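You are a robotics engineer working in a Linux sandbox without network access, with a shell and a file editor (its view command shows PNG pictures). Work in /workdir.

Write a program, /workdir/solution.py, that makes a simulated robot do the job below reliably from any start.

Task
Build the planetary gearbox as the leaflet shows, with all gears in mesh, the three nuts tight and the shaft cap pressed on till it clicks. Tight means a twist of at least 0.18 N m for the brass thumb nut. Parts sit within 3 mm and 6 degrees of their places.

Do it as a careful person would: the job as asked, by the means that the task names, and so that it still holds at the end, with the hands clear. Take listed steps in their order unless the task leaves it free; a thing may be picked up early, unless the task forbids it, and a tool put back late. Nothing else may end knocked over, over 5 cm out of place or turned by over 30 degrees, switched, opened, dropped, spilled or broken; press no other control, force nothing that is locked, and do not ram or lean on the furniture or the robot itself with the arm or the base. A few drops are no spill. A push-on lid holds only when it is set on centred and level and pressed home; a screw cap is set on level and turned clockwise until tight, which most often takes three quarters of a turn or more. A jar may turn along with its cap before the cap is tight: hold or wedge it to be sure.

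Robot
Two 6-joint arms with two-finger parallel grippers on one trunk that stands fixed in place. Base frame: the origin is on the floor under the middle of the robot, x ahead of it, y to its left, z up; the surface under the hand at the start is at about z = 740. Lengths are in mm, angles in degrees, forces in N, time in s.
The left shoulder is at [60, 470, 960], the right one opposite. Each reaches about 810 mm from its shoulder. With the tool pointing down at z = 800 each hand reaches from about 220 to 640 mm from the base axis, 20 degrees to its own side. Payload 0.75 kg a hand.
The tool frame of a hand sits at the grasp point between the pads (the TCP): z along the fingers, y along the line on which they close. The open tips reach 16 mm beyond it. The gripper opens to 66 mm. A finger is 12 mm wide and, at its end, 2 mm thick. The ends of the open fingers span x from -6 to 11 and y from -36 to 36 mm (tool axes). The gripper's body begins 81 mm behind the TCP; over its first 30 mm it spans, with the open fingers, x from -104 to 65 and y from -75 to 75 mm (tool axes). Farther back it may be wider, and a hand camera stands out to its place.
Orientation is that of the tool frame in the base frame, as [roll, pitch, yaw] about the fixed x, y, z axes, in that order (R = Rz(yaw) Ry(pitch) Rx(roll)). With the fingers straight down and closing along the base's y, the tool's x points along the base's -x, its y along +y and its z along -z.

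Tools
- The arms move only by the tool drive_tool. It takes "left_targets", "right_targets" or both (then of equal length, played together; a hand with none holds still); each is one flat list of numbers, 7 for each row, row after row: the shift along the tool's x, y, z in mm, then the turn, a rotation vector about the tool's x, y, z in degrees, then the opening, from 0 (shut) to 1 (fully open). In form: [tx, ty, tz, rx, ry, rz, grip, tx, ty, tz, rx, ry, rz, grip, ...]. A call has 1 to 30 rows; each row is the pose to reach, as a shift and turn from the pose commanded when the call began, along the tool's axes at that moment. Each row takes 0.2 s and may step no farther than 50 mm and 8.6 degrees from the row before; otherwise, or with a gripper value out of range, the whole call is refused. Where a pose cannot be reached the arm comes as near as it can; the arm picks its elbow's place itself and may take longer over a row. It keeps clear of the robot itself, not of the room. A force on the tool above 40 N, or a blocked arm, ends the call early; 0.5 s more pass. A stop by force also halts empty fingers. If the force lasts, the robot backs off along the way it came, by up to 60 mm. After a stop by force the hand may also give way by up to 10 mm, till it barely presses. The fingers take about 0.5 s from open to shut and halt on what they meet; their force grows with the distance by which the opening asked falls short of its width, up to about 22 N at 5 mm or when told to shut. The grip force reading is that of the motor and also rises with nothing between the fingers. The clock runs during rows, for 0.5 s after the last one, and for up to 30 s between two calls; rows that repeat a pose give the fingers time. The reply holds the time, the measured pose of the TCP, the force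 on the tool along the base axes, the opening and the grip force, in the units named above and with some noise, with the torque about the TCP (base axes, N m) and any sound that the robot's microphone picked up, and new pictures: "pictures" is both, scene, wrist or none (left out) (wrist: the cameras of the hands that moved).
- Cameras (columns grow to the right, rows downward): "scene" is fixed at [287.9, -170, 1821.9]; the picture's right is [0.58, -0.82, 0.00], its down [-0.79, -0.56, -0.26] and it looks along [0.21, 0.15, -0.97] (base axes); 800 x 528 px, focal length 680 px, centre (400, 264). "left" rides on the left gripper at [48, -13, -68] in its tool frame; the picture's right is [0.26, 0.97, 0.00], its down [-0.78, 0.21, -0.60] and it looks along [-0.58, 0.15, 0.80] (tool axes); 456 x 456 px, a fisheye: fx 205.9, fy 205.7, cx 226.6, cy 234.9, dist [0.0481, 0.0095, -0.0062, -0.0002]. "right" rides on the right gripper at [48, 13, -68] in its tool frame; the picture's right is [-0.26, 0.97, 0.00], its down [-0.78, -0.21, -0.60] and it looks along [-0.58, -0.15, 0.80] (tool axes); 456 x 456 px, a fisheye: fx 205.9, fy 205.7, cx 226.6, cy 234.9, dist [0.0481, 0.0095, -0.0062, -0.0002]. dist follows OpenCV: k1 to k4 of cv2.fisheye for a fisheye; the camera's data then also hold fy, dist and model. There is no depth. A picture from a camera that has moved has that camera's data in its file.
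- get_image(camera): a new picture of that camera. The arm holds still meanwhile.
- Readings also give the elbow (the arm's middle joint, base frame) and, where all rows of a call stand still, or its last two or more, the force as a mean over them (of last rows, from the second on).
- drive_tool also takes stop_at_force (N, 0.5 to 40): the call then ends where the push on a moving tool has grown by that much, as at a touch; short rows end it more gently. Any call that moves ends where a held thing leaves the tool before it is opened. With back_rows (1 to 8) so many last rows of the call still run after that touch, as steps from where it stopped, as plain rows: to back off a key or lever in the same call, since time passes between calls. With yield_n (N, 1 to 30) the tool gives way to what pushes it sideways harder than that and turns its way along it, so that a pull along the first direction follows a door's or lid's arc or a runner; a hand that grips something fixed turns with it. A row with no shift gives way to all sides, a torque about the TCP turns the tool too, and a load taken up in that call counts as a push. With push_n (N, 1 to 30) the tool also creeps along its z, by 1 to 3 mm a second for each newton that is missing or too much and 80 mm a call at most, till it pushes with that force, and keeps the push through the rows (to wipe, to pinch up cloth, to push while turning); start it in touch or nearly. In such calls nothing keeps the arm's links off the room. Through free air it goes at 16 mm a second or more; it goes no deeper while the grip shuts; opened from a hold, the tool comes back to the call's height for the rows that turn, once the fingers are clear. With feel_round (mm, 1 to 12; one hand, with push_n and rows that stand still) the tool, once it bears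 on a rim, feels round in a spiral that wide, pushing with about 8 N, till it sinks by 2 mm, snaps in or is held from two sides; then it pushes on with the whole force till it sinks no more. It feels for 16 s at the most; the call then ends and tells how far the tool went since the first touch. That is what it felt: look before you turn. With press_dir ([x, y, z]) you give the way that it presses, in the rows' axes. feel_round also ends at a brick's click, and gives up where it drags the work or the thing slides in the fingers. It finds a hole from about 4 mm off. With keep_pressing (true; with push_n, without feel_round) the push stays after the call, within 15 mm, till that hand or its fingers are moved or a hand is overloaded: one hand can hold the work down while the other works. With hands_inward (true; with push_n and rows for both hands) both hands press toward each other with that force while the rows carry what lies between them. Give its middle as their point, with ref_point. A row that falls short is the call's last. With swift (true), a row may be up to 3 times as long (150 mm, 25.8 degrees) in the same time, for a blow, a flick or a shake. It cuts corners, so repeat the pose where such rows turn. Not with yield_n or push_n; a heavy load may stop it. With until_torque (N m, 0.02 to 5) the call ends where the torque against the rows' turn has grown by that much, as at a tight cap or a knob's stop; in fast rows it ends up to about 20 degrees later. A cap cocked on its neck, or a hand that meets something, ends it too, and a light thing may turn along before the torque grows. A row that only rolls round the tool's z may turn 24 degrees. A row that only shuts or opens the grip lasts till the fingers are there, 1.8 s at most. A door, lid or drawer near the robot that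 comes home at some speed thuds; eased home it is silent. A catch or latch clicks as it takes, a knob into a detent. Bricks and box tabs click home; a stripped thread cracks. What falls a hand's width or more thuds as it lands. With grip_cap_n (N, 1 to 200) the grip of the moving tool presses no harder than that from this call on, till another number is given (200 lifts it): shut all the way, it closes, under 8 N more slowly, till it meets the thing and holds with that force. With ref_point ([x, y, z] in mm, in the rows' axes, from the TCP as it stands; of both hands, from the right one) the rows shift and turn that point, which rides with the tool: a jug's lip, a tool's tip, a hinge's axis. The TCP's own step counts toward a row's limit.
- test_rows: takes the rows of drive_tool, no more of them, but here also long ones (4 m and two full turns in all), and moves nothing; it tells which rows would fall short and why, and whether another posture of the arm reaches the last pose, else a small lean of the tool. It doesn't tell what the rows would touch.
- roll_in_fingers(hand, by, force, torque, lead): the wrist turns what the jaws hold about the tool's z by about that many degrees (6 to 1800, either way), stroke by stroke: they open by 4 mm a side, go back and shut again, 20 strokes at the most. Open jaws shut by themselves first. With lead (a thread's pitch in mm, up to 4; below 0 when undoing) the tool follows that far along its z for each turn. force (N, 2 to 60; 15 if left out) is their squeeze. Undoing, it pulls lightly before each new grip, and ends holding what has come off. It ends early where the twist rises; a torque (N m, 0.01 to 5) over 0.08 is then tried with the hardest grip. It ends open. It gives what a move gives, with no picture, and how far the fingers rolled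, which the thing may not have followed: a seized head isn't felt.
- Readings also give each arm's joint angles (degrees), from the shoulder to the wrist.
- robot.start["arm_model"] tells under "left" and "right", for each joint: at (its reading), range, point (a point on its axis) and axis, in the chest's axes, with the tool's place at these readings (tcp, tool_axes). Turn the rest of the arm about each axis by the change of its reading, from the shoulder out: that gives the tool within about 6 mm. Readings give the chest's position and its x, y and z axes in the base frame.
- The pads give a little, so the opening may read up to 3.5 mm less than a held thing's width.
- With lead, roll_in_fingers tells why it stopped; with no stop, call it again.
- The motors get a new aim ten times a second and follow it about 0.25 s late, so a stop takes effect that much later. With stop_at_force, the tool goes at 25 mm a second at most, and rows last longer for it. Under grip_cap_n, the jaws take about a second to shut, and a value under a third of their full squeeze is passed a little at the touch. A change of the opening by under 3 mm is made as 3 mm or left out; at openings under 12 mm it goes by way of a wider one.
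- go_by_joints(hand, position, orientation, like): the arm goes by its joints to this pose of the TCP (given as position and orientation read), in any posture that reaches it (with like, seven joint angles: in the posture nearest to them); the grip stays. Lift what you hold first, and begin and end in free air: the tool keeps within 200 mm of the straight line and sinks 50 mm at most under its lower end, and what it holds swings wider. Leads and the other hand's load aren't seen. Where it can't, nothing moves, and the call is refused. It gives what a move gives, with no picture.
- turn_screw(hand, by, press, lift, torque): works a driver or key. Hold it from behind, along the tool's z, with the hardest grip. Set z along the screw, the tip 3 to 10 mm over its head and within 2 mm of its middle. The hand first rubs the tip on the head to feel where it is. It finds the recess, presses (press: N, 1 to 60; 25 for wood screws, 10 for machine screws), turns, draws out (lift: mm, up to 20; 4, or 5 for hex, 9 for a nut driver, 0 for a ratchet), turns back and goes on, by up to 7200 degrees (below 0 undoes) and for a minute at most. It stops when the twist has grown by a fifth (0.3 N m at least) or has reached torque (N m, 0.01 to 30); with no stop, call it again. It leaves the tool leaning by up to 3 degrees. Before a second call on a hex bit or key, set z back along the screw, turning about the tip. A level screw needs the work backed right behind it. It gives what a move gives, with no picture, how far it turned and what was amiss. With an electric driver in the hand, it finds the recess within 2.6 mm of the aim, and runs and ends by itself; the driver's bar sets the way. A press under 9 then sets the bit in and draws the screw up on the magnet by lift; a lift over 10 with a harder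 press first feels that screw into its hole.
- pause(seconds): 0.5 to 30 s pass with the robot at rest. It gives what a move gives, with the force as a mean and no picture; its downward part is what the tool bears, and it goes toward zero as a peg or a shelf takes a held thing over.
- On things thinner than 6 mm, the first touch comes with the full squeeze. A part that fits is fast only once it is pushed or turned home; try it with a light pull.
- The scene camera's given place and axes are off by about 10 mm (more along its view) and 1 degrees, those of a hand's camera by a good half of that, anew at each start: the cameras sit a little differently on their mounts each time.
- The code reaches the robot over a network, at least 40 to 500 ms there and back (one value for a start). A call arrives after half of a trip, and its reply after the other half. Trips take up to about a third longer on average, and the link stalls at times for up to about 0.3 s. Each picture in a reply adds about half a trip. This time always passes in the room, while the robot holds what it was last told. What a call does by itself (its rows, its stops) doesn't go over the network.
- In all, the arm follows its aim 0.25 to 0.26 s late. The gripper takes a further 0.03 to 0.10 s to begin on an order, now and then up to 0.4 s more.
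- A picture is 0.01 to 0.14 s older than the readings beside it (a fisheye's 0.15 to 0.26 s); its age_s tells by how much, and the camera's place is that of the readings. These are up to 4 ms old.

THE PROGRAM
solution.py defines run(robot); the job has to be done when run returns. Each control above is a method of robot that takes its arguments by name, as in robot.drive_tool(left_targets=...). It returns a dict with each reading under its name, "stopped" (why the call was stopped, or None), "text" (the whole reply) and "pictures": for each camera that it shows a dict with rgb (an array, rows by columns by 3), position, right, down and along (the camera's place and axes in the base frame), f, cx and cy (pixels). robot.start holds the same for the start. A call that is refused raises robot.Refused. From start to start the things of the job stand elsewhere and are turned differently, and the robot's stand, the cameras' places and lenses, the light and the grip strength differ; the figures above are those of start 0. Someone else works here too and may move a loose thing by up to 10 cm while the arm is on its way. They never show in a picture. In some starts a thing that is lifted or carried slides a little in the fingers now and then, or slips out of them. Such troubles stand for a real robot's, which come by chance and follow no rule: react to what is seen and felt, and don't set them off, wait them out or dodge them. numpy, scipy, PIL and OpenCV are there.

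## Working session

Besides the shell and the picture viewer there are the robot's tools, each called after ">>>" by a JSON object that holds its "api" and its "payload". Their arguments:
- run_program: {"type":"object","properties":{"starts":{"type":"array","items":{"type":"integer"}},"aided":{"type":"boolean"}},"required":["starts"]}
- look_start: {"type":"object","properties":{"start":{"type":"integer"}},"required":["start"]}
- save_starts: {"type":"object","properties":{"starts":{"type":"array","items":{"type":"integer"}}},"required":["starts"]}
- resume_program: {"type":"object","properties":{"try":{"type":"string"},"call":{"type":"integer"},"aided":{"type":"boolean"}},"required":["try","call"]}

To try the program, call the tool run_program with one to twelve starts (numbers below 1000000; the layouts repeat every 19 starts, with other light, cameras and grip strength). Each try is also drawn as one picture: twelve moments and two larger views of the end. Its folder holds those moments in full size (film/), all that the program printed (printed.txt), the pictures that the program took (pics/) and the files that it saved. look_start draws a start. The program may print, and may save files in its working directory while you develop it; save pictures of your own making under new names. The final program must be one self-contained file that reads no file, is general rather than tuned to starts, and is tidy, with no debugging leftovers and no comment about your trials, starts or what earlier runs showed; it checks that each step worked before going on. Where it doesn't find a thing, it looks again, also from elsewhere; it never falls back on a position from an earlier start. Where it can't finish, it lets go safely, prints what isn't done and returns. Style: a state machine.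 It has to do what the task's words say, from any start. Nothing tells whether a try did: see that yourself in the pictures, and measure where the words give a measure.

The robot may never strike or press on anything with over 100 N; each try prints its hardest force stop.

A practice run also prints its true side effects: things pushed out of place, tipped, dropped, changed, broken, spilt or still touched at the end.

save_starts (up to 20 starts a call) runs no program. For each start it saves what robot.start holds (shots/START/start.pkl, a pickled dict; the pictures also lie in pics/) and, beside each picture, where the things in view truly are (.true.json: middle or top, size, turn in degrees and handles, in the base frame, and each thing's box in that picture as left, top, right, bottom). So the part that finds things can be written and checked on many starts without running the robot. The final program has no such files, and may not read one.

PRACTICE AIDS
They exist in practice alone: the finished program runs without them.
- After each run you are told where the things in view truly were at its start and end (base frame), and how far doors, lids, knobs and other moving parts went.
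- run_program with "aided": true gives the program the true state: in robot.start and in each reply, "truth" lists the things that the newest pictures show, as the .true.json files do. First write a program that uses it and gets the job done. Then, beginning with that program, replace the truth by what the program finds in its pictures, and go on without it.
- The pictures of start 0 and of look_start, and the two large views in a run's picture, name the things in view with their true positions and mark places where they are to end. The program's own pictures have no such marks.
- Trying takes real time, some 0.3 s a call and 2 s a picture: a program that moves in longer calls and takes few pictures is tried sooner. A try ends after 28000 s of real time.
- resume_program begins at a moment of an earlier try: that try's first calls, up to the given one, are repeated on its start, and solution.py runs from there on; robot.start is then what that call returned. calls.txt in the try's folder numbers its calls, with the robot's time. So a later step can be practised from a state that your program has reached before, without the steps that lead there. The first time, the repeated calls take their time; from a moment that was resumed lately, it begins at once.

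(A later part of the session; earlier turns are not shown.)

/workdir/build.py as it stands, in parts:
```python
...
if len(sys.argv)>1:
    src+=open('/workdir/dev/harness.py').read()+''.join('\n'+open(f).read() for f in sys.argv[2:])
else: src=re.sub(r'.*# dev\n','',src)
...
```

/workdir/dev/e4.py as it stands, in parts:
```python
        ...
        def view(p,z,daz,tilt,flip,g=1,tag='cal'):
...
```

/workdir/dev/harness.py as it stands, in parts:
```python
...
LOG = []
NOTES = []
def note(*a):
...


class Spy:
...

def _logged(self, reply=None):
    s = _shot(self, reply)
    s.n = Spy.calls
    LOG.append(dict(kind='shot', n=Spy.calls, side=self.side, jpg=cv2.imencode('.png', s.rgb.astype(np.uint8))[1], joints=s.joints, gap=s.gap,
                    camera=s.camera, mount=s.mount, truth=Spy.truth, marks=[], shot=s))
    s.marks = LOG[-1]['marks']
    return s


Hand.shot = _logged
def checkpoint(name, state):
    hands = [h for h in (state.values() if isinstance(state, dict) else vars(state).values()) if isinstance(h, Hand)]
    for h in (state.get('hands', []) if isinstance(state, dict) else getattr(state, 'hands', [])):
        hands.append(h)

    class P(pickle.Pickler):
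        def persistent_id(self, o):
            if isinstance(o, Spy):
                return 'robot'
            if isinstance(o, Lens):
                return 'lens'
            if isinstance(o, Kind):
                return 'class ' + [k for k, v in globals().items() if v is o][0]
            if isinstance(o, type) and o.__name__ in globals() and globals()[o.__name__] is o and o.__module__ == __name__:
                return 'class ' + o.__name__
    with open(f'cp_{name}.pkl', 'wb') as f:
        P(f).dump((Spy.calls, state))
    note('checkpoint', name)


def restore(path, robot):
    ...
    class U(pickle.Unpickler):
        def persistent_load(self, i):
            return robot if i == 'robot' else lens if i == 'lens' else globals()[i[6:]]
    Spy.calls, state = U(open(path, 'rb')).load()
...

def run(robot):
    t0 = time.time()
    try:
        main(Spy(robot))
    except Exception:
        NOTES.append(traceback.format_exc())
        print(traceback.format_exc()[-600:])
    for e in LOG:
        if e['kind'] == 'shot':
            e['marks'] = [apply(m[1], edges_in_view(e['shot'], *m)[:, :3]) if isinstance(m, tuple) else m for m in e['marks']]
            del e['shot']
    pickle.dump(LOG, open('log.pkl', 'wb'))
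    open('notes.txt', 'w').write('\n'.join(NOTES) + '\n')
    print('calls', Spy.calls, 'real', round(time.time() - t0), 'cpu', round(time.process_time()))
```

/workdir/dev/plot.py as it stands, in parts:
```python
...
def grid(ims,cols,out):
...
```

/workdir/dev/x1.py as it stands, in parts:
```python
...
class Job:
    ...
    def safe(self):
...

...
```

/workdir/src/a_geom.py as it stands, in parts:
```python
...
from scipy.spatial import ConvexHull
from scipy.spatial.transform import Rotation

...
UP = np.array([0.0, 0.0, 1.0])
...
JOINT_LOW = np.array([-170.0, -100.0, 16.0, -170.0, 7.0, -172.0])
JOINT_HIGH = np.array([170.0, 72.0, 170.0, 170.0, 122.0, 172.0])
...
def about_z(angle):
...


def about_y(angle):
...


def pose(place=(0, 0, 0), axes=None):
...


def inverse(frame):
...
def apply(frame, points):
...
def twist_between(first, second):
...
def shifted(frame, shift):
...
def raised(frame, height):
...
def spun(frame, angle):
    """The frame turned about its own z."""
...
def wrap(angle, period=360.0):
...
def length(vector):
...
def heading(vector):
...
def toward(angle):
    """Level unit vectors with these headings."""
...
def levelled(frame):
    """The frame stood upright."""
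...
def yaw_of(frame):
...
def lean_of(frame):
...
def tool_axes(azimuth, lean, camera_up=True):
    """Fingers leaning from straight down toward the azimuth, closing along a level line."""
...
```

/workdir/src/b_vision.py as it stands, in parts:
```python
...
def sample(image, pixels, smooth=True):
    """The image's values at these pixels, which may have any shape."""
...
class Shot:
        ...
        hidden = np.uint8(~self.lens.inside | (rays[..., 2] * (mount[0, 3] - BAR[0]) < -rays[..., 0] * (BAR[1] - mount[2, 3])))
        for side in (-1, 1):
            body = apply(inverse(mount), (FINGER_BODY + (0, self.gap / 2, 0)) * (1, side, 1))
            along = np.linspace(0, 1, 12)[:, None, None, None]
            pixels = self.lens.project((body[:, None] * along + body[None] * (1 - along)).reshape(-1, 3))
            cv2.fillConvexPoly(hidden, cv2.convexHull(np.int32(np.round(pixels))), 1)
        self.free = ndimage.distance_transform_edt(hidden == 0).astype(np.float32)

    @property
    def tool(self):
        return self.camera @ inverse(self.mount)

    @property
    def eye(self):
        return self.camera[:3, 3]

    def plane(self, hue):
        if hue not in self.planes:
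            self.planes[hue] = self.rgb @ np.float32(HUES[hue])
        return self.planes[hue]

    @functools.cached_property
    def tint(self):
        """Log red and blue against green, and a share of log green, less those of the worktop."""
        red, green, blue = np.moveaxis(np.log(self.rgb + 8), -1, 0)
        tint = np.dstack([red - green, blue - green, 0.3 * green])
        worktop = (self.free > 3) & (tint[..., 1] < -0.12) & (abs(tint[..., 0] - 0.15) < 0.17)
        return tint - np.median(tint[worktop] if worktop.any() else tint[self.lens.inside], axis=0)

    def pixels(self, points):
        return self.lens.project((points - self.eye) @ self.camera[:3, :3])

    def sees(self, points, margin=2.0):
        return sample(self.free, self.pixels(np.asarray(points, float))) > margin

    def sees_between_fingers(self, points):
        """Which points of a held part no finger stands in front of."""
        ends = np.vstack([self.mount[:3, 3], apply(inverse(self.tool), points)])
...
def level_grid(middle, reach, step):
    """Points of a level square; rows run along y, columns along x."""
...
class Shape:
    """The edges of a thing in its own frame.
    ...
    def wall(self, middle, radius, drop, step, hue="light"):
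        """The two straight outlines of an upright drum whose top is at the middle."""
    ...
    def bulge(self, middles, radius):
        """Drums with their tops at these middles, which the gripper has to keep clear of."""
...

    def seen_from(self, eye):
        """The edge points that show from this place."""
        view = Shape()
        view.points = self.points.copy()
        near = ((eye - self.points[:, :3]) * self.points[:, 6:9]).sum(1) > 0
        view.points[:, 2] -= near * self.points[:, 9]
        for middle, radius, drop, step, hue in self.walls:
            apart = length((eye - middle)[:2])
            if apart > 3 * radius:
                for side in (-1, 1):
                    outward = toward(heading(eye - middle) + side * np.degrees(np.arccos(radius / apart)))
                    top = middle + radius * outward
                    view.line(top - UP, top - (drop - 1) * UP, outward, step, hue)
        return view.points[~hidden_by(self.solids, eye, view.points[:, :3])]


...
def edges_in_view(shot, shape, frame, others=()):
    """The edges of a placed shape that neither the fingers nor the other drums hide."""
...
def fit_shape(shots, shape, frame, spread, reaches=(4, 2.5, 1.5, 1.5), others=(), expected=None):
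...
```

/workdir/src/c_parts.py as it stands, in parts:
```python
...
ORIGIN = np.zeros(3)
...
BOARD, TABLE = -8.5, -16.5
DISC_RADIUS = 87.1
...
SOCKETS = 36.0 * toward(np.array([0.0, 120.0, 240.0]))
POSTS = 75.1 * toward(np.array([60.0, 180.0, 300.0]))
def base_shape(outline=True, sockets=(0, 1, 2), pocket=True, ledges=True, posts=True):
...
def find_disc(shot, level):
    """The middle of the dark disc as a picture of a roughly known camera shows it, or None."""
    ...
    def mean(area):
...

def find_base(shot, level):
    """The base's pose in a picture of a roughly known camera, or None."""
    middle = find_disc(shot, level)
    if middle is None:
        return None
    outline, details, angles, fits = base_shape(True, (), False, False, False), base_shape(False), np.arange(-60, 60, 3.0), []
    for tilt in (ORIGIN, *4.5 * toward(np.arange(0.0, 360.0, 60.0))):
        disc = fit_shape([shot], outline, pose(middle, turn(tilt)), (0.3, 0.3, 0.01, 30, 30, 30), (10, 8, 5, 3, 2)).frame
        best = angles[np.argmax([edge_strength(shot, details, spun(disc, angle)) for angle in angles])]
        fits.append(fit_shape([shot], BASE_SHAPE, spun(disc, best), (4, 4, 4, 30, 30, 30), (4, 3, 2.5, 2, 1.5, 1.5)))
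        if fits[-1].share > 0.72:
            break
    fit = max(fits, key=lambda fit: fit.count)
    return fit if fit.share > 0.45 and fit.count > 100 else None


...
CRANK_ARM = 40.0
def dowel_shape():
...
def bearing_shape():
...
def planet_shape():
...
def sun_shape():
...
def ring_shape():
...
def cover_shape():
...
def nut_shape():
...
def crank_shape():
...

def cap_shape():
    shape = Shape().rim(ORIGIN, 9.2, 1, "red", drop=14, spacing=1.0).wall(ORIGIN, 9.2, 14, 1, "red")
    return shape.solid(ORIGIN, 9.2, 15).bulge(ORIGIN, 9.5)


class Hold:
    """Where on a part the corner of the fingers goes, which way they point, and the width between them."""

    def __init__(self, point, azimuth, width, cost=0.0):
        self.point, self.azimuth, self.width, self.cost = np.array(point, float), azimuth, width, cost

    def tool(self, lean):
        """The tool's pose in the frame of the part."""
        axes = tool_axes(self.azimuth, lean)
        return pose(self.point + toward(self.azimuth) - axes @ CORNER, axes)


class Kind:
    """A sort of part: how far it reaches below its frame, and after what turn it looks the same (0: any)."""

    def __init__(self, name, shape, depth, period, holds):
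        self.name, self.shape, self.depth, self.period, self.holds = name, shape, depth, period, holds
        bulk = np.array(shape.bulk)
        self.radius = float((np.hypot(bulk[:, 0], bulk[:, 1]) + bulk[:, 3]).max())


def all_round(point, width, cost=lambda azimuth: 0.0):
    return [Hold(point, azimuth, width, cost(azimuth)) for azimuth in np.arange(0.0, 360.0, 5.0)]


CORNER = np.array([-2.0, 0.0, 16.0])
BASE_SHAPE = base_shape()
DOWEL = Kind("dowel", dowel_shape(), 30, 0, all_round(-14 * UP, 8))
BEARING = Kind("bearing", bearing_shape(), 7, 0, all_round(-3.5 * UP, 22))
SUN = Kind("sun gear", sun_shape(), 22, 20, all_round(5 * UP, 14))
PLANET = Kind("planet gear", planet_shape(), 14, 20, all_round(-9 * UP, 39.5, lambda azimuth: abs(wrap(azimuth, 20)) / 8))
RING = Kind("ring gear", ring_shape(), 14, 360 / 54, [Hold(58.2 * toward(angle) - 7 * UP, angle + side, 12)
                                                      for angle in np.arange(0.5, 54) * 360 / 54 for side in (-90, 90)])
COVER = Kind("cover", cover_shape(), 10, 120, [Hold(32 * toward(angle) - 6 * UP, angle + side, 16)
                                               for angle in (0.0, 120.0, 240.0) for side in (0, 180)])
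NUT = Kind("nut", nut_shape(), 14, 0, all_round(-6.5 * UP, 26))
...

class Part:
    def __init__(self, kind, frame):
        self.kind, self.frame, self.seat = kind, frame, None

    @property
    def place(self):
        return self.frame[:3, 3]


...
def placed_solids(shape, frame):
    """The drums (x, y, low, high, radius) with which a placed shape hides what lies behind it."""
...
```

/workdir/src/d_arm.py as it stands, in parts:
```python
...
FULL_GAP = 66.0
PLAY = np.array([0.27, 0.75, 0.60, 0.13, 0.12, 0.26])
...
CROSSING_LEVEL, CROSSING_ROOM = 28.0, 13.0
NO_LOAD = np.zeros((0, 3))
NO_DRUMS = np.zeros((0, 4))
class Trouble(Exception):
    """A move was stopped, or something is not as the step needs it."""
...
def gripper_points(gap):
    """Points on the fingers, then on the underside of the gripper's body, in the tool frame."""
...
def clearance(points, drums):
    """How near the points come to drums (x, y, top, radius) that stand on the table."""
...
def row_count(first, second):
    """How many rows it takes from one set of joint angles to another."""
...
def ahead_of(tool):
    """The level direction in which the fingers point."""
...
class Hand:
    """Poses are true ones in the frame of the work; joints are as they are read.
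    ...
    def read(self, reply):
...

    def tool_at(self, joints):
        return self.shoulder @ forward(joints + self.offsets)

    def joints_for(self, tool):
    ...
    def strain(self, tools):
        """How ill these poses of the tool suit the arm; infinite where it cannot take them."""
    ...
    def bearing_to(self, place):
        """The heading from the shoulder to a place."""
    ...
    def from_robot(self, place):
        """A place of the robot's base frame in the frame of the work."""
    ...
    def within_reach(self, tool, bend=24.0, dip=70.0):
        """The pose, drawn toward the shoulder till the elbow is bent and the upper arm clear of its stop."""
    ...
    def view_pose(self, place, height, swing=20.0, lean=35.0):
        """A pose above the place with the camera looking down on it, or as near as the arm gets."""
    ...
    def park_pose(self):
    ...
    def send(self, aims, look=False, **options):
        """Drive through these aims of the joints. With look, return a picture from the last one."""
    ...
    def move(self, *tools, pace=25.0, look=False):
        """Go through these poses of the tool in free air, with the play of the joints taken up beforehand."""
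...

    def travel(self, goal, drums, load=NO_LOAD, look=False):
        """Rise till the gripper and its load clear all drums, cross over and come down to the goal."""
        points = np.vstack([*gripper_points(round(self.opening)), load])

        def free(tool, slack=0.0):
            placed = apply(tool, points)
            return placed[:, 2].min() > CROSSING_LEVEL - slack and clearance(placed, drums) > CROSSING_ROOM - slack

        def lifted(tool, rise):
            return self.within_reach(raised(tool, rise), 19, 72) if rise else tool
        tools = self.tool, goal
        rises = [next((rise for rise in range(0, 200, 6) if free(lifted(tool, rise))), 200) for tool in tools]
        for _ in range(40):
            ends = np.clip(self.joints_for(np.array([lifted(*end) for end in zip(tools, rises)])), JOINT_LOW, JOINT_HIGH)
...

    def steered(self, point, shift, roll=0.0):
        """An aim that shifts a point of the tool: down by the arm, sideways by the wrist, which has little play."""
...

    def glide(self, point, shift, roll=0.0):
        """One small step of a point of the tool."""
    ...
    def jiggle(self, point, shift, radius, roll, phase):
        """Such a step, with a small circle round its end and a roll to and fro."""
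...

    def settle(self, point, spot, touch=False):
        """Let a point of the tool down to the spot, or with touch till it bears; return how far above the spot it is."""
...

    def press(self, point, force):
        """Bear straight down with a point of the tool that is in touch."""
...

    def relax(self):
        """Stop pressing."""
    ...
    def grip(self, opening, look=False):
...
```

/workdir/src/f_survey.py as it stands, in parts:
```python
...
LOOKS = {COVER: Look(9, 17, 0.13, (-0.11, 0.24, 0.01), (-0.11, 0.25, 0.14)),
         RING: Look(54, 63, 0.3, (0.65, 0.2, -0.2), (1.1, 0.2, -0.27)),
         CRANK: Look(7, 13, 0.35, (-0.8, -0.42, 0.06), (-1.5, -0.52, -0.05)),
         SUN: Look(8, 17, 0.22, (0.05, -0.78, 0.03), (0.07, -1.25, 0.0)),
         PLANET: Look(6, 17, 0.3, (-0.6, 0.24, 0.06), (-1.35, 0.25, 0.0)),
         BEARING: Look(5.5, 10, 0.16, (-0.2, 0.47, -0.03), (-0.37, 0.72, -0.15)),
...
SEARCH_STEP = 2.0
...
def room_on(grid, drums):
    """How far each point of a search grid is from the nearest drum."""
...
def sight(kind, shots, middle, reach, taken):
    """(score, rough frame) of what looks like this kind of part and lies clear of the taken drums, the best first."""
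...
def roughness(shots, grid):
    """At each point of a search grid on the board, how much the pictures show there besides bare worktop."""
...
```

```bash
cd /workdir; cp -r src old/src2; python3 - <<'E'
s=open('src/c_parts.py').read()
a=s.index("def cap_shape"); b=s.index("class Part:")
s=s[:a]+'''def cap_shape():
    shape = Shape().rim(ORIGIN, 9.2, 1, "red", drop=14, spacing=1.0).wall(ORIGIN, 9.2, 14, 1, "red")
    return shape.rim(-15 * UP, 4.2, -1, spacing=0.8).solid(ORIGIN, 9.2, 15).bulge(ORIGIN, 9.5)


CORNER = np.array([-2.0, 0.0, 16.0])
LEANS = (22, 28, 33, 37, 41, 44, 47, 50)
ALL_ROUND = np.arange(0.0, 360.0, 5.0)


class Hold:
    """The tool's pose in the frame of a part, with the corner of the fingers a little beyond a point of it."""

    def __init__(self, point, azimuth, lean, width, cost=0.0, beyond=1.0):
        self.point, self.azimuth, self.lean, self.width, self.cost = np.array(point, float), azimuth, lean, width, cost
        axes = tool_axes(azimuth, lean)
        self.tool = pose(self.point + beyond * toward(azimuth) - axes @ CORNER, axes)


def holds(point, width, azimuths=ALL_ROUND, leans=LEANS, cost=lambda azimuth: 0.0, beyond=1.0):
    return [Hold(point, azimuth, lean, width, cost(azimuth), beyond) for azimuth in azimuths for lean in leans]


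class Kind:
    """A sort of part: how far it reaches below its frame, and after what turn it looks the same (0: any)."""

    def __init__(self, name, shape, depth, period, ways):
        self.name, self.shape, self.depth, self.period, self.holds = name, shape, depth, period, ways
        self.tools = np.array([hold.tool for hold in ways])
        bulk = np.array(shape.bulk)
        self.radius = float((np.hypot(bulk[:, 0], bulk[:, 1]) + bulk[:, 3]).max())
        self.outline = np.vstack([(x, y, level) + radius * toward(ALL_ROUND[::9])
                                  for x, y, top, radius in bulk for level in (top, -depth)])


BASE_SHAPE = base_shape()
DOWEL = Kind("dowel", dowel_shape(), 30, 0, holds(-14 * UP, 8))
BEARING = Kind("bearing", bearing_shape(), 7, 0, holds(-3.5 * UP, 22))
SUN = Kind("sun gear", sun_shape(), 22, 20, holds(5 * UP, 14))
PLANET = Kind("planet gear", planet_shape(), 14, 20, holds(-9 * UP, 39.5, cost=lambda azimuth: abs(wrap(azimuth, 20)) / 8))
RING = Kind("ring gear", ring_shape(), 14, 360 / 54, [hold for angle in np.arange(0.5, 54) * 360 / 54
                                                      for hold in holds(58.2 * toward(angle) - 7 * UP, 12, (angle - 90, angle + 90))])
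COVER = Kind("cover", cover_shape(), 10, 120, [hold for angle in (0.0, 120.0, 240.0)
                                               for hold in holds(32 * toward(angle) - 6 * UP, 16, (angle, angle + 180))])
NUT = Kind("nut", nut_shape(), 14, 0, holds(-6.5 * UP, 26))
CRANK = Kind("crank", crank_shape(), 8.5, 360, holds(-5.5 * UP, 26, ALL_ROUND[abs(wrap(ALL_ROUND, 180)) < 42])
             + holds((CRANK_ARM, 0, 12), 14, cost=lambda azimuth: 3.0))
CAP = Kind("cap", cap_shape(), 15, 0, holds(-6 * UP, 19) + holds(-11 * UP, 19, leans=(75, 90, 105), beyond=4.0))


class Seat:
    """A place for a part: the height of its frame there, and the rises above that at which it
    meets the rim, has gone in far enough to find its own way, and is let go."""

    def __init__(self, kind, place, top, rim, entered, free, roll=2.5):
        self.kind, self.place, self.top, self.rim, self.entered, self.free, self.roll = kind, place, top, rim, entered, free, roll


SEATS = ([Seat(DOWEL, socket, 32.5, 11.6, 7.0, 1.5) for socket in SOCKETS]
         + [Seat(BEARING, ORIGIN, 9.3, 7.0, 5.3, 4.0)] + [Seat(BEARING, socket, 21.3, 18.1, 9.0, 3.0) for socket in SOCKETS]
         + [Seat(SUN, ORIGIN, 27.2, 6.0, 3.3, 1.5)] + [Seat(PLANET, socket, 27.0, 14.0, 7.0, 2.5) for socket in SOCKETS]
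         + [Seat(RING, ORIGIN, 26.0, 15.0, 6.0, 2.5, 0.6), Seat(COVER, ORIGIN, 43.2, 20.0, 4.5, 1.5, 0.6)]
         + [Seat(NUT, post, 63.3, 3.9, 2.0, 0.2) for post in POSTS]
         + [Seat(CRANK, ORIGIN, 55.0, 19.5, 5.0, 1.5), Seat(CAP, ORIGIN, 73.0, 8.0, 3.5, 0.3)])


'''+s[b:]
s=s.replace('''    @property
    def place(self):
        return self.frame[:3, 3]


def placed_bulk(shape, frame):
    """The drums (x, y, top, radius) that a placed shape fills."""
    bulk = np.array(shape.bulk)
    middles = apply(frame, bulk[:, :3])
    return np.c_[middles[:, :2], middles[:, 2] + bulk[:, 3] * np.sin(np.radians(lean_of(frame))), bulk[:, 3]]
''','''    @property
    def place(self):
        return self.frame[:3, 3]

    @property
    def middle(self):
        return apply(self.frame, -self.kind.depth / 2 * UP)

    @property
    def drums(self):
        if lean_of(self.frame) < 55:
            return placed_bulk(self.kind.shape, self.frame)
        along = apply(self.frame, np.linspace(-0.25, -0.75, 4)[:, None] * self.kind.depth * UP)
        return np.c_[along + self.kind.radius * UP, np.full(4, self.kind.radius)]


def placed_bulk(shape, frame):
    """The drums (x, y, top, radius) that a placed shape fills."""
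    bulk = np.array(shape.bulk)
    middles = apply(frame, bulk[:, :3])
    return np.c_[middles[:, :2], middles[:, 2] + bulk[:, 3] * np.sin(np.radians(lean_of(frame))), bulk[:, 3]]
''')
s=s.replace('''def find_base(shot, level):
    """The base's pose in a picture of a roughly known camera, or None."""''','''def find_base(shot, level):
    """The base's pose in a picture of a roughly known camera, or None."""''')
open('src/c_parts.py','w').write(s)

s=open('src/b_vision.py').read()
s=s.replace('''        view.points = self.points.copy()
        near = ((eye - self.points[:, :3]) * self.points[:, 6:9]).sum(1) > 0
        view.points[:, 2] -= near * self.points[:, 9]
''','''        way, drop = eye - self.points[:, :3], self.points[:, 9]
        near = (way * self.points[:, 6:9]).sum(1) > 0
        lower = self.points[(drop > 0) & (near != (way[:, 2] < -drop))]
        lower[:, 2] -= lower[:, 9]
        view.points = np.vstack([self.points[(drop == 0) | (near != (way[:, 2] > 0))], lower])
''')
s=s.replace('''    def seen_from(self, eye):''','''    def join(self, other, frame):
        """Add the edges of another shape that is placed in this one's frame."""
        points = other.points.copy()
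        points[:, :9] = (points[:, :9].reshape(-1, 3) @ frame[:3, :3].T).reshape(-1, 9)
        points[:, :3] += frame[:3, 3]
        self.points = np.vstack([self.points, points])
        return self

    def seen_from(self, eye):''')
open('src/b_vision.py','w').write(s)

s=open('src/d_arm.py').read()
a=s.index("    def travel("); b=s.index("    def steered(")
s=s[:a]+'''    def lifted(self, tool, rise):
        return self.within_reach(raised(tool, rise), 19, 72) if rise else tool

    def is_clear(self, tool, drums, load, slack=0.0):
        placed = apply(tool, np.vstack([*gripper_points(round(self.opening)), load]))
        return placed[:, 2].min() > CROSSING_LEVEL - slack and clearance(placed, drums) > CROSSING_ROOM - slack

    def rise_to_clear(self, tool, drums, load=NO_LOAD):
        """By how much the gripper and its load must be lifted from this pose to be well clear of all drums."""
        return next((rise for rise in range(0, 200, 6) if self.is_clear(self.lifted(tool, rise), drums, load)), 200)

    def travel(self, goal, drums, load=NO_LOAD, look=False):
        """Rise till the gripper and its load clear all drums, cross over and come down to the goal."""
        tools = self.tool, goal
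        rises = [self.rise_to_clear(tool, drums, load) for tool in tools]
        for _ in range(40):
            ends = np.clip(self.joints_for(np.array([self.lifted(*end) for end in zip(tools, rises)])), JOINT_LOW, JOINT_HIGH)
            if all(self.is_clear(self.tool_at(joints), drums, load, 3) for joints in np.linspace(*ends, 2 * int(row_count(*ends)) + 3)):
                break
            rises[int(tools[1][2, 3] + rises[1] < tools[0][2, 3] + rises[0])] += 12
        up, down = ([self.lifted(tool, rise * share) for share in (0, 1 / 3, 2 / 3, 1)] if rise else [tool]
                    for tool, rise in zip(tools, rises))
        return self.move(*up[1:], *down[::-1], pace=40, look=look)

    def peek(self, tool, drums, load=NO_LOAD):
        """A picture from this pose, or from as far above it as is safe."""
        return self.travel(self.lifted(tool, self.rise_to_clear(tool, drums, load)), drums, load, look=True)

    def sweep(self, tools, opening, look=False, **options):
        """Set the fingers, then swing through these poses, of which the first is about the present one."""
        joints = self.joints_for(np.array(tools))
        self.opening = opening
        aims = joints[1:] + 0.7 * PLAY * np.tanh(np.diff(joints, axis=0) * len(joints) / 1.5)
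        return self.send([self.aim, *aims], look, swift=True, **options)

'''+s[b:]
a=s.index("    def settle("); b=s.index("    def press(")
s=s[:a]+'''    def settle(self, point, spot, beyond=0.0):
        """Let a point of the tool down to the spot, and up to so far beyond it till it bears; return how far above the spot it is."""
        owed = 0.0
        for _ in range(30):
            miss = spot - apply(self.tool, point)
            near = beyond and miss[2] > -2.5
            if miss[2] > beyond - 0.8 or owed > (3 if near else 9):
                break
            down = float(np.clip(-0.55 * miss[2], 1.6, 5.0))
            self.glide(point, np.r_[0.6 * miss[:2] * (owed < 2), -down])
            above = (apply(self.tool, point) - spot)[2]
            owed = max(0.0, owed + down + miss[2] + above)
            if beyond and not near and above < 2.5:
                owed = min(owed, 1.0)
        return (apply(self.tool, point) - spot)[2]

'''+s[b:]
s=s.replace('''    def tool_at(self, joints):''','''    @property
    def side_of_wrist(self):
        return np.sign(self.joints[5])

    def tool_at(self, joints):''')
open('src/d_arm.py','w').write(s)
E
cat > src/e_plan.py <<'E'


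# --------------------------------------------------------------------------------------
# Choosing hands, holds and places
# --------------------------------------------------------------------------------------
TAKING_ROOM, LEAVING_ROOM = 14.0, 7.0
RELAY_COST, NO_WAY_COST = 5.0, 40.0
FIRST_TURN, STROKE_GAP = 36.0, 42.0


class Carry:
    """A way to carry a part: the hand, its hold, where the part is to go, and whether that is only a place on the way."""

    def __init__(self, hand, hold, goal, cost):
        self.hand, self.hold, self.goal, self.cost, self.relay = hand, hold, goal, cost, False
        self.held = inverse(hold.tool)


def turned_goals(frame, period):
    """All poses in which a part that looks the same after this turn fills the frame."""
    return np.array([spun(frame, angle) for angle in np.arange(0.0, 359.0, period or 4.0)])


def posture(hand, tools):
    """What these poses cost: the arm's strain, an unhandy lean, a camera below the fingers, a slanting grip."""
    lean = np.degrees(np.arccos(np.clip(-tools[..., 2, 2], -1, 1)))
    return (hand.strain(tools) + ((lean - 36) / 17) ** 2 + (2.5 * np.maximum(0.25 - tools[..., 2, 0], 0)) ** 2
            + (tools[..., 2, 1] / 0.17) ** 2)


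def crowding(tool, gap, drums, floor=TABLE):
    """What it costs that the gripper comes this near to the drums and the floor."""
    fingers, body = (apply(tool, points) for points in gripper_points(round(gap)))
    room = min(fingers[:, 2].min() - floor + 5, body[:, 2].min() - min(BOARD, floor + 4) - 2, clearance(fingers, drums),
               clearance(fingers + 10 * UP, drums) - 3, clearance(body, drums) - 4)
    return np.inf if room < 1.0 else 8.0 / room


def ways_to_take(hand, part, drums):
    """(cost, hold) for the different ways in which this hand can take a part, the best first."""
    kind, kept = part.kind, {}
    floor = min(BOARD, apply(part.frame, kind.outline)[:, 2].min())
    drums, tools = np.vstack([drums, part.drums]), part.frame @ kind.tools
    costs = posture(hand, tools) + [hold.cost for hold in kind.holds]
    sides = np.sign(hand.joints_for(tools)[:, 5])
    for index in np.argsort(costs)[:(costs < NO_WAY_COST).sum()]:
        hold = kind.holds[index]
        group = sides[index], hold.lean, hold.width, round(hold.azimuth % kind.period if kind.period else 0)
        least = kept.get(group, (np.inf,))[0]
        if costs[index] + 0.6 < least:
            cost = costs[index] + crowding(tools[index], hold.width + TAKING_ROOM, drums, floor)
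            if cost < least:
                kept[group] = cost, hold
    return sorted(kept.values(), key=lambda way: way[0])


def way_to_leave(hand, tool, width, goals, drums, side, twist=0.0, limit=NO_WAY_COST):
    """The cost and the goal at which a part is best let go, given the tool's pose in the part's frame.

    With twist, the hand must be able to turn the part on by that much.
    """
    ends = [goals @ pose(axes=about_z(angle)) @ tool for angle in {0.0, -twist}]
    sides = [np.sign(hand.joints_for(tools)[:, 5]) for tools in ends]
    costs = np.mean([posture(hand, tools) for tools in ends], 0) + 2.5 * (sides[0] != side)
    costs[sides[0] != sides[-1]] = np.inf
    best = limit, None
    for index in np.argsort(costs):
        if costs[index] + 0.3 >= best[0]:
            break
        cost = costs[index] + max(crowding(tools[index], width + LEAVING_ROOM, drums) for tools in ends)
        if cost < best[0]:
            best = cost, goals[index]
    return best


def best_carry(takings, part, goals, drums, twist=0.0, limit=NO_WAY_COST):
    """The best way to bring a part to one of the goals, or None. takings holds each hand's ways to take it."""
    best = None
    for hand, ways in takings.items():
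        for cost, hold in ways:
            if cost >= limit:
                break
            side = np.sign(hand.joints_for(part.frame @ hold.tool)[5])
            rest, goal = way_to_leave(hand, hold.tool, hold.width, goals, drums, side, twist, limit - cost)
            if goal is not None:
                best, limit = Carry(hand, hold, goal, cost + rest), cost + rest
    return best


def resting_poses(part, spot):
    """Poses in which a part can be laid down at a spot, each with all the poses that look like it."""
    kind = part.kind
    upright = [pose(spot + kind.depth * UP, about_z(angle)) for angle in np.arange(0.0, max(kind.period, 1), 30.0)]
    poses = [turned_goals(frame, kind.period if kind.period > 60 else 0) for frame in upright]
    if lean_of(part.frame) > 55:
        poses += [[pose(spot + kind.radius * UP, about_z(angle) @ part.frame[:3, :3]) @ pose(kind.depth / 2 * UP)]
                  for angle in np.arange(0.0, 360.0, 30.0)]
    return [np.array(frames) for frames in poses]


def plan_carry(hands, part, goals, drums, twist, rests):
    """The best way to bring a part to a goal, or to a resting pose from which the rest of the way is easier."""
    takings = {hand: ways_to_take(hand, part, drums) for hand in hands}
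    best = best_carry(takings, part, goals, drums, twist)
    least = min([ways[0][0] for ways in takings.values() if ways], default=np.inf) + RELAY_COST + 3
    for frames in rests:
        limit = best.cost if best else 2 * NO_WAY_COST
        if limit < least:
            break
        first = best_carry(takings, part, frames, drums, limit=min(NO_WAY_COST, limit - RELAY_COST - 2))
        if first:
            resting = Part(part.kind, frames[0])
            second = best_carry({hand: ways_to_take(hand, resting, drums) for hand in hands}, resting, goals, drums, twist)
            first.cost += RELAY_COST + (second.cost if second else NO_WAY_COST + length(resting.place) / 20)
            if first.cost < limit:
                best, first.relay = first, True
    return best


def nut_tool(top, azimuth, lean):
    return pose(top) @ Hold(-6.5 * UP, azimuth, lean, 0.0).tool


def plan_strokes(hand, top, drums):
    """(cost, lean, first azimuth, last azimuth) of the best clockwise swing of this hand about a nut."""
    best = np.inf, None, None, None
    azimuths = hand.bearing_to(top) + np.arange(110.0, -111.0, -2.0)
    for lean in LEANS:
        tools = np.array([nut_tool(top, azimuth, lean) for azimuth in azimuths])
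        costs = posture(hand, tools)
        for index in np.flatnonzero(np.isfinite(costs)):
            costs[index] += crowding(tools[index], STROKE_GAP + 4, drums)
        costs[np.flatnonzero(abs(np.diff(hand.joints_for(tools)[:, 5])) > 90)] = np.inf
        for count in (24, 20, 16, 12):
            worst = np.lib.stride_tricks.sliding_window_view(costs, count).max(1) + 200 / count
            if worst.min() < best[0]:
                best = worst.min(), lean, azimuths[worst.argmin()], azimuths[worst.argmin() + count - 1]
    return best


def gripper_hull(tool, gap):
    fingers, body = gripper_points(round(gap))
    camera = [(x, y, -62) for x in (35, 65) for y in (-30, 0, 30)]
    return apply(tool, np.vstack([fingers[::5], camera, body, body - 35 * UP, body * (0.5, 0.5, 1) - 80 * UP]))


def plan_touch(hand, spots, drums, others=NO_LOAD):
    """(cost, tool) for pressing with shut fingers on the handiest of these spots, away from the other gripper's points."""
    tools = np.array([pose(spot - axes @ CORNER, axes) for spot in spots for swing in (-55, -35, -18, 18, 35, 55) for lean in LEANS[:-1]
                      for axes in [tool_axes(hand.bearing_to(spot) + swing, lean)]])
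    costs, best = hand.strain(tools) + ((1 + tools[:, 2, 2]) / 0.2) ** 2, (np.inf, None)
    for index in np.argsort(costs):
        if costs[index] + 0.3 >= best[0]:
            break
        apart = cdist(gripper_hull(tools[index], 3), others).min(initial=200.0)
        cost = costs[index] + crowding(tools[index], 3, drums) + (60 / (apart - 22) if apart > 24 else np.inf)
        if cost < best[0]:
            best = cost, tools[index]
    return best
E
sed -i 's/^from scipy.spatial.transform import Rotation/from scipy.spatial.distance import cdist\nfrom scipy.spatial.transform import Rotation/' src/a_geom.py
cat >> src/f_survey.py <<'E'


RESTING_TILTS = {PLANET: (16,), RING: (7,), BEARING: (18,), NUT: (18, 36), CAP: (28, 90)}


def best_fit(shots, kind, starts, others, play=5.0, reaches=(6, 4, 3, 2, 1.5)):
    """The fit from these starting poses that matches the most edges."""
    tilt = 0.01 if kind is DOWEL else play
    spread = tilt, tilt, 5, play, play, play
    return max((fit_shape(shots, kind.shape, frame, spread, reaches, others) for frame in starts), key=lambda fit: fit.count)


def tooth_phases(kind, frame):
    return [spun(frame, angle) for angle in (np.arange(3) * kind.period / 3 if 0 < kind.period < 60 else [0.0])]


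def measure(kind, shots, rough, others):
    """A loose part's pose from close views, the last of them from above, however it is tilted."""
    ray = (shots[-1].eye - rough[:3, 3]) / (shots[-1].eye - rough[:3, 3])[2]
    fit = best_fit(shots, kind, [frame for rise in (-7, 0, 6) for frame in tooth_phases(kind, shifted(rough, rise * ray))], others)
    if fit.share < 0.8 and kind in RESTING_TILTS:
        starts = [frame for tilt in RESTING_TILTS[kind] for axis in toward(np.arange(0.0, 360.0, 60 if tilt < 30 else 30))
                  for rise in (-6, 1) for frame in tooth_phases(kind, pose(
                      rough[:3, 3] + (rise - kind.depth / 3) * ray, turn(tilt * axis) @ rough[:3, :3]) @ pose(kind.depth / 3 * UP))]
        fit = max(fit, best_fit(shots, kind, starts, others), key=lambda fit: fit.count)
    fit = best_fit(shots, kind, tooth_phases(kind, fit.frame), others, reaches=(3, 2, 1.5))
    level = fit_shape(shots, kind.shape, levelled(fit.frame), (0.01, 0.01, 5, 4, 4, 4), (3, 2, 1.5), others)
    return level if lean_of(fit.frame) < (1.5 if kind.radius > 50 else 5.5) and level.count > 0.85 * fit.count else fit
E
cat >> src/g_work.py <<'E'


# --------------------------------------------------------------------------------------
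# What is known of the worktop: the base, the parts and the free places
# --------------------------------------------------------------------------------------
SURVEY_SPOTS = ((-40, 60), (-170, 60), (-170, 230), (-150, 400), (-30, 420), (-40, 240), (80, 400), (80, 230), (70, 70))


class Work:
    def __init__(self):
        self.base, self.parts = np.eye(4), []
        self.grid = self.bare = None
        self.pegs = self.decoys = NO_DRUMS

    def drums(self, but=None):
        return np.vstack([placed_bulk(BASE_SHAPE, self.base)] + [part.drums for part in self.parts if part is not but])

    def solids(self, but=None):
        return placed_solids(BASE_SHAPE, self.base) + [solid for part in self.parts if part is not but
                                                       for solid in placed_solids(part.kind.shape, part.frame)]

    def seated(self, kind):
        return [part for part in self.parts if part.kind is kind and part.seat]

    def loose(self, kind):
        return [part for part in self.parts if part.kind is kind and not part.seat]

    def take_stock(self, shots):
        """Find all parts that are not yet seated, the pegs beside them and the bare patches."""
        self.parts = [part for part in self.parts if part.seat]
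        for kind in LOOKS:
            missing = sum(seat.kind is kind for seat in SEATS) - len(self.seated(kind))
            if missing:
                found = sight(kind, shots, self.base[:3, 3], 540, np.vstack([self.drums(), self.decoys]))
                self.parts += [Part(kind, frame) for _, frame in found[:missing]]
                note(kind.name, *['%.2f@%d,%d' % (score, *frame[:2, 3]) for score, frame in found[:missing + 1]])  # dev
        self.grid = level_grid(np.r_[self.base[:2, 3], BOARD], 540, SEARCH_STEP)
        rough = roughness(shots, self.grid)
        self.bare = rough < max(0.66, 1.6 * np.median(rough[rough < 0.9]))
        room = room_on(self.grid, self.drums())
        pegs = self.grid[::2, ::2][((ndimage.distance_transform_edt(~self.bare) * SEARCH_STEP > 6.5) & (room > 7) & (room < 45))[::2, ::2]]
        self.pegs = np.c_[pegs[:, :2], np.tile((2.0, 2.0), (len(pegs), 1))]

    def rests(self, part, hands):
        """Poses in which the part can be laid down on a bare patch, those that suit both arms first."""
        room = np.float32(np.minimum(ndimage.distance_transform_edt(self.bare) * SEARCH_STEP + 3, room_on(self.grid, self.drums(part))))
        spots, spot_room = self.grid[::5, ::5].reshape(-1, 3), room[::5, ::5].ravel()
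        reach = np.max([np.linalg.norm(spots - hand.shoulder[:3, 3], axis=1) for hand in hands], 0)
        merit = np.minimum(spot_room, 45) - np.maximum(reach, 640) / 3 - np.linalg.norm(spots - self.base[:3, 3], axis=1) / 8
        merit[(spot_room < min(part.kind.radius, 20) + 8) | (np.linalg.norm(spots - self.base[:3, 3], axis=1) > 230)] = -np.inf
        for _ in range(14):
            if np.isfinite(merit.max()):
                spot = spots[merit.argmax()]
                merit[np.linalg.norm(spots - spot, axis=1) < 45] = -np.inf
                for frames in resting_poses(part, spot):
                    drums = Part(part.kind, frames[0]).drums
                    if (sample(room, (drums[:, :2] - self.grid[0, 0, :2]) / SEARCH_STEP) > drums[:, 3] + 6).all():
                        yield frames

    def seat_frames(self, seat):
        """Where a part meets its seat as things stand now, and where it comes to rest; both at the height of rest."""
        rest = self.base @ pose(seat.place + seat.top * UP)
        pins = [part for part in self.parts if part.seat and part.kind in (DOWEL, SUN) and length(part.seat.place - seat.place) < 1]
        if seat.kind is PLANET:
            sun = self.seated(SUN)[0]
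            rest = pose(rest[:3, 3], about_z(2 * heading(pins[0].place - sun.place) - yaw_of(sun.frame) + 190))
        elif seat.kind is RING:
            sides = np.array([heading(planet.place - rest[:3, 3]) for planet in self.seated(PLANET)])
            phases = sides + (wrap(np.array([yaw_of(planet.frame) for planet in self.seated(PLANET)]) - sides, 20) + 10) / 3
            rest = pose(rest[:3, 3], about_z(np.angle(np.exp(54j * np.radians(phases)).sum(), deg=True) / 54))
        elif seat.kind is COVER:
            rest = spun(rest, 60)
        on_pin = pins and seat.kind not in (RING, COVER)
        return pose(np.r_[pins[0].place[:2], rest[2, 3]], rest[:3, :3]) if on_pin else rest, rest

    def goals(self, seat):
        """All poses in which a part may be let go at its seat."""
        frame = raised(self.seat_frames(seat)[1], seat.free + 2 * (seat.kind in (BEARING, PLANET)))
        return turned_goals(frame, 10 if seat.kind is CRANK else seat.kind.period)

    def move_base(self, frame):
        for part in self.parts:
            if part.seat:
                part.frame = frame @ inverse(self.base) @ part.frame
        self.base = frame

    def anchor(self, shot, but=None, reaches=(10, 7, 4, 2.5, 1.5, 1.5)):
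        """Refit the base, with all that sits on it, to a picture; return whether it was seen."""
        covers = [cover for cover in self.seated(COVER) if cover is not but]
        shape = base_shape(True, range(len(self.seated(DOWEL)), 3), not self.seated(SUN), not self.seated(RING), not covers)
        for cover in covers:
            shape.join(COVER.shape, inverse(self.base) @ cover.frame)
        level = pose(np.r_[self.base[:2, 3], 0], about_z(yaw_of(self.base)))
        fit = fit_shape([shot], shape, self.base, (0.3, 0.3, 2, 3, 3, 2), reaches, self.solids(), level)
        shot.marks.append((shape, fit.frame, self.solids()))  # dev
        note('  base', twist_between(np.eye(4), fit.frame), fit.share, fit.count)  # dev
        if fit.share > 0.4 and fit.count > 40:
            self.move_base(fit.frame)
        return fit.share > 0.4 and fit.count > 40

    def follow(self, shots):
        """Refit the seated dowels and gears, which lean and turn a little in their seats."""
        for part in self.parts:
            if part.seat and part.kind in ((SUN,) if self.seated(COVER) else (DOWEL, SUN, PLANET)):
                others = self.solids(part)
                fit = max((fit_shape(shots, part.kind.shape, frame, (0.01, 0.01, 4, 1.5, 1.5, 0.01), others=others)
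                           for frame in tooth_phases(part.kind, part.frame)), key=lambda fit: fit.count)
                note('  seated', part.kind.name, twist_between(part.frame, fit.frame)[2:5], fit.share, fit.count)  # dev
                if fit.share > 0.4 and fit.count > 15:
                    part.frame = fit.frame
                shots[-1].marks.append((part.kind.shape, part.frame, others))  # dev
E
cat > src/h_skills.py <<'E'


# --------------------------------------------------------------------------------------
# Handwork: feeling a part into its seat, and running a nut down
# --------------------------------------------------------------------------------------
NUT_SEATED, NUT_TORQUE, THREAD_PITCH = 57.4, 0.18, 1.0


def feel_in(hand, foot, mouth, bottom, seat):
    """Ease the foot of a held part down through the mouth to the bottom, stirring it where it sticks.

    owed is how far the arm has been sent down without sinking. Return how far above the bottom the foot stays.
    """
    owed, stalls, waits, lowest = 0.0, 0, 5, np.inf
    log = []  # dev
    for _ in range(60):
        here = apply(hand.tool, foot)
        rise = here[2] - bottom[2]
        miss = (bottom + (mouth - bottom) * np.clip((rise - seat.rim + 8) / 5, 0, 1) - here)[:2]
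        if rise < lowest - 1:
            lowest, stalls = rise, 0
        near, astray = rise < seat.rim + 1.2, length(miss) > 0.5
        log.append('%.1f(%.1f %.1f)' % (rise, *miss))  # dev
        if rise <= seat.free or owed > 14 or stalls >= (2 if rise < seat.free + 1.5 else 5):
            break
        if rise > seat.rim + 2.8:
            down = float(np.clip((rise - seat.rim - 2) / 2, 1.3, 4))
            hand.glide(foot, np.r_[0.5 * miss, -down])
        elif rise > seat.rim + 0.3 and astray and waits:
            down, waits = 0.0, waits - 1
            hand.glide(foot, np.r_[0.5 * miss, 0], 0.6 * (-1) ** waits)
        elif owed < 2.8 or not near:
            down = 1.6 if rise > seat.rim - 2 else float(np.clip(rise - seat.free + 0.4, 1.3, 2.6))
            hand.glide(foot, np.r_[0.5 * astray * miss, -down])
        else:
            down, stalls = 0.8 * bool(stalls), stalls + 1
            hand.jiggle(foot, np.r_[0.8 * miss, -down if down else 1.0], 0.8 + 0.35 * stalls, seat.roll, 100.0 * stalls)
            log.append('J')  # dev
        sunk = here[2] - apply(hand.tool, foot)[2]
        owed = max(0.0, owed + down - sunk)
        if not near and rise - sunk < seat.rim + 1.2:
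            owed = min(owed, 1.0)
    note('  lowered to %.1f owed %.1f:' % (rise, owed), *log[3:])  # dev
    return rise


def touch(hand, tool, drums):
    """Bring the shut fingers down on what lies at the corner of this pose."""
    hand.opening = 3.0
    hand.travel(raised(tool, 30), drums)
    hand.move(raised(tool, 12), pace=12)
    above = hand.settle(CORNER, apply(tool, CORNER) + 2 * UP, 6.0)
    note('  touched', above, hand.lift)  # dev
    if abs(above) > 5:
        raise Trouble("the fingers do not rest where they should")


class Strokes:
    """Swings of a hand about a nut. The arm's errors at both ends of the swing are learned and made up for."""

    def __init__(self, hand, top, lean, first, last):
        self.hand, self.top, self.lean, self.first, self.last = hand, top, lean, first, last
        self.start_bias, self.drift, self.idle_drift = np.zeros(3), np.zeros(3), np.zeros(3)

    def tools(self, count=5):
        return [shifted(nut_tool(self.top, self.first + share * (self.last - self.first), self.lean), self.start_bias + share * self.drift)
                for share in np.linspace(0, 1, count)]

    def error(self, azimuth):
        return apply(self.hand.tool, CORNER) - apply(nut_tool(self.top, azimuth, self.lean), CORNER)

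    def rehearse(self):
        """Swing with open fingers till both ends are met well; return whether they are."""
        for _ in range(8):
            self.hand.sweep(self.tools(), STROKE_GAP + 2)
            at_end = self.error(self.last)
            self.drift = self.idle_drift = self.drift - 0.7 * at_end
            self.hand.sweep(self.tools()[::-1], STROKE_GAP + 2)
            at_start = self.error(self.first)
            self.start_bias, self.drift = self.start_bias - 0.8 * at_start, self.drift + 0.8 * at_start
            note('  dry', at_start, at_end, self.start_bias, self.drift)  # dev
            if max(length(at_start), length(at_end)) < 2:
                break
        self.idle_drift = self.drift
        return max(length(at_start), length(at_end)) < 3.5

    def turn(self, rows=4, look=False, **options):
        """Grip, turn, open and swing back. Return the twist at the end of the turn and, with look, a picture."""
        at_start = self.error(self.first)
        self.hand.sweep(self.tools(rows + 1), 0.0, **options)
        at_end, twist, gap = self.error(self.last), self.hand.twist, self.hand.gap
        self.start_bias = self.start_bias - 0.4 * at_start
        self.drift = np.clip(self.drift - 0.2 * (at_end - at_start), self.idle_drift - 2, self.idle_drift + 2)
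        note('  stroke', at_start.round(1), at_end.round(1), gap, twist, self.hand.partner.lift)  # dev
        shot = self.hand.sweep(self.tools()[::-1], STROKE_GAP - 3, look)
        if gap < 20:
            raise Trouble("the fingers missed the nut")
        return twist, shot
E
cat > src/z_run.py <<'E'


# --------------------------------------------------------------------------------------
# The state machine. Each state does one step, checks it and returns the next state.
# --------------------------------------------------------------------------------------
SETBACKS_PER_SEAT = 14


class Job:
    def __init__(self, robot):
        self.robot, self.work = robot, Work()
        self.hands = [Hand(robot, "left"), Hand(robot, "right")]
        self.hands[0].partner, self.hands[1].partner = self.hands[::-1]
        self.step = self.setbacks = self.pecks = 0
        self.part = self.carry = self.hand = None
        self.calibrated, self.doubts = False, []

    @property
    def seat(self):
        return SEATS[self.step]

    @property
    def first_turn(self):
        return FIRST_TURN * (self.seat.kind is NUT)

    @property
    def load(self):
        return apply(self.carry.held, self.part.kind.outline)

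    def run(self, state):
        while state:
            note('==', state.__name__, self.step, self.hand and self.hand.side, 't', self.hands[0].reply['t'])  # dev
            dev_hook(self, state)  # dev
            try:
                state = state()
            except (Trouble, self.robot.Refused) as trouble:
                state = self.setback(trouble, self.recover)

    def setback(self, reason, state):
        """Count something that went wrong; go on with this state unless it has been too much."""
        print(f"{self.seat.kind.name}: {reason}")
        note('!!', reason)  # dev
        self.setbacks += 1
        return state if self.setbacks <= SETBACKS_PER_SEAT else self.give_up if self.setbacks <= SETBACKS_PER_SEAT + 3 else self.report

    # ----- helpers

    def use(self, hand):
        """Make this the working hand, with the other one out of its way."""
        self.hand = hand
        self.park(hand.partner)

    def park(self, hand):
        if length(hand.tool[:3, 3] - hand.park_pose()[:3, 3]) > 40:
            hand.travel(hand.park_pose(), self.work.drums())

    def plan(self, part, relay=True):
        work = self.work
        for drums in (np.vstack([work.drums(part), work.pegs]), work.drums(part)):
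            carry = plan_carry(self.hands, part, work.goals(self.seat), drums, self.first_turn, work.rests(part, self.hands) if relay else ())
            if carry and carry.cost < NO_WAY_COST:
                break
        return carry

    def views(self, place, side, at_base=False):
        """Three close pictures of a place with open fingers, the last from straight above."""
        hand, shots = self.hand, []
        hand.opening = FULL_GAP
        tool = hand.view_pose(place, place[2] + 36, -20.0 * side * hand.sign * -1)
        ahead = ahead_of(tool)
        for shift in (22 * UP - 55 * ahead, 10 * UP - 20 * ahead + 40 * side * np.cross(UP, ahead), ORIGIN):
            shots.append(hand.peek(hand.within_reach(shifted(tool, shift)), self.work.drums()))
            if at_base:
                before = self.work.base
                self.work.anchor(shots[-1], self.part)
                for shot in shots[:-1]:
                    shot.locate(self.work.base @ inverse(before) @ shot.camera, shot.mount)
        return shots

    def see_held(self, shot):
        """Refit where the part sits in the fingers; return whether it was seen there."""
        kind, frame, tool = self.part.kind, shot.tool @ self.carry.held, shot.tool
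        spread = (0.01, 0.01, 4, 2, 2, 0.1) if kind is DOWEL else (4, 4, 4, 2, 2, 1)
        fit = fit_shape([shot], kind.shape, frame, spread)
        if fit.share < 0.7:
            corner = tool @ pose(CORNER)
            starts = [start for pivot in ((0,) if kind is DOWEL else (0, -9, 9)) for slide in (0, -4, 4)
                      for start in tooth_phases(kind, corner @ pose(axes=about_y(pivot)) @ inverse(corner) @ shifted(frame, slide * ahead_of(tool)))]
            other = max((fit_shape([shot], kind.shape, start, spread, (6, 4, 2.5, 1.5, 1.5)) for start in starts), key=lambda fit: fit.count)
            fit = other if other.count > 1.15 * fit.count else fit
        if fit.share > 0.4:
            self.carry.held = inverse(tool) @ fit.frame
        self.part.frame = tool @ self.carry.held
        shot.marks.append((kind.shape, fit.frame))  # dev
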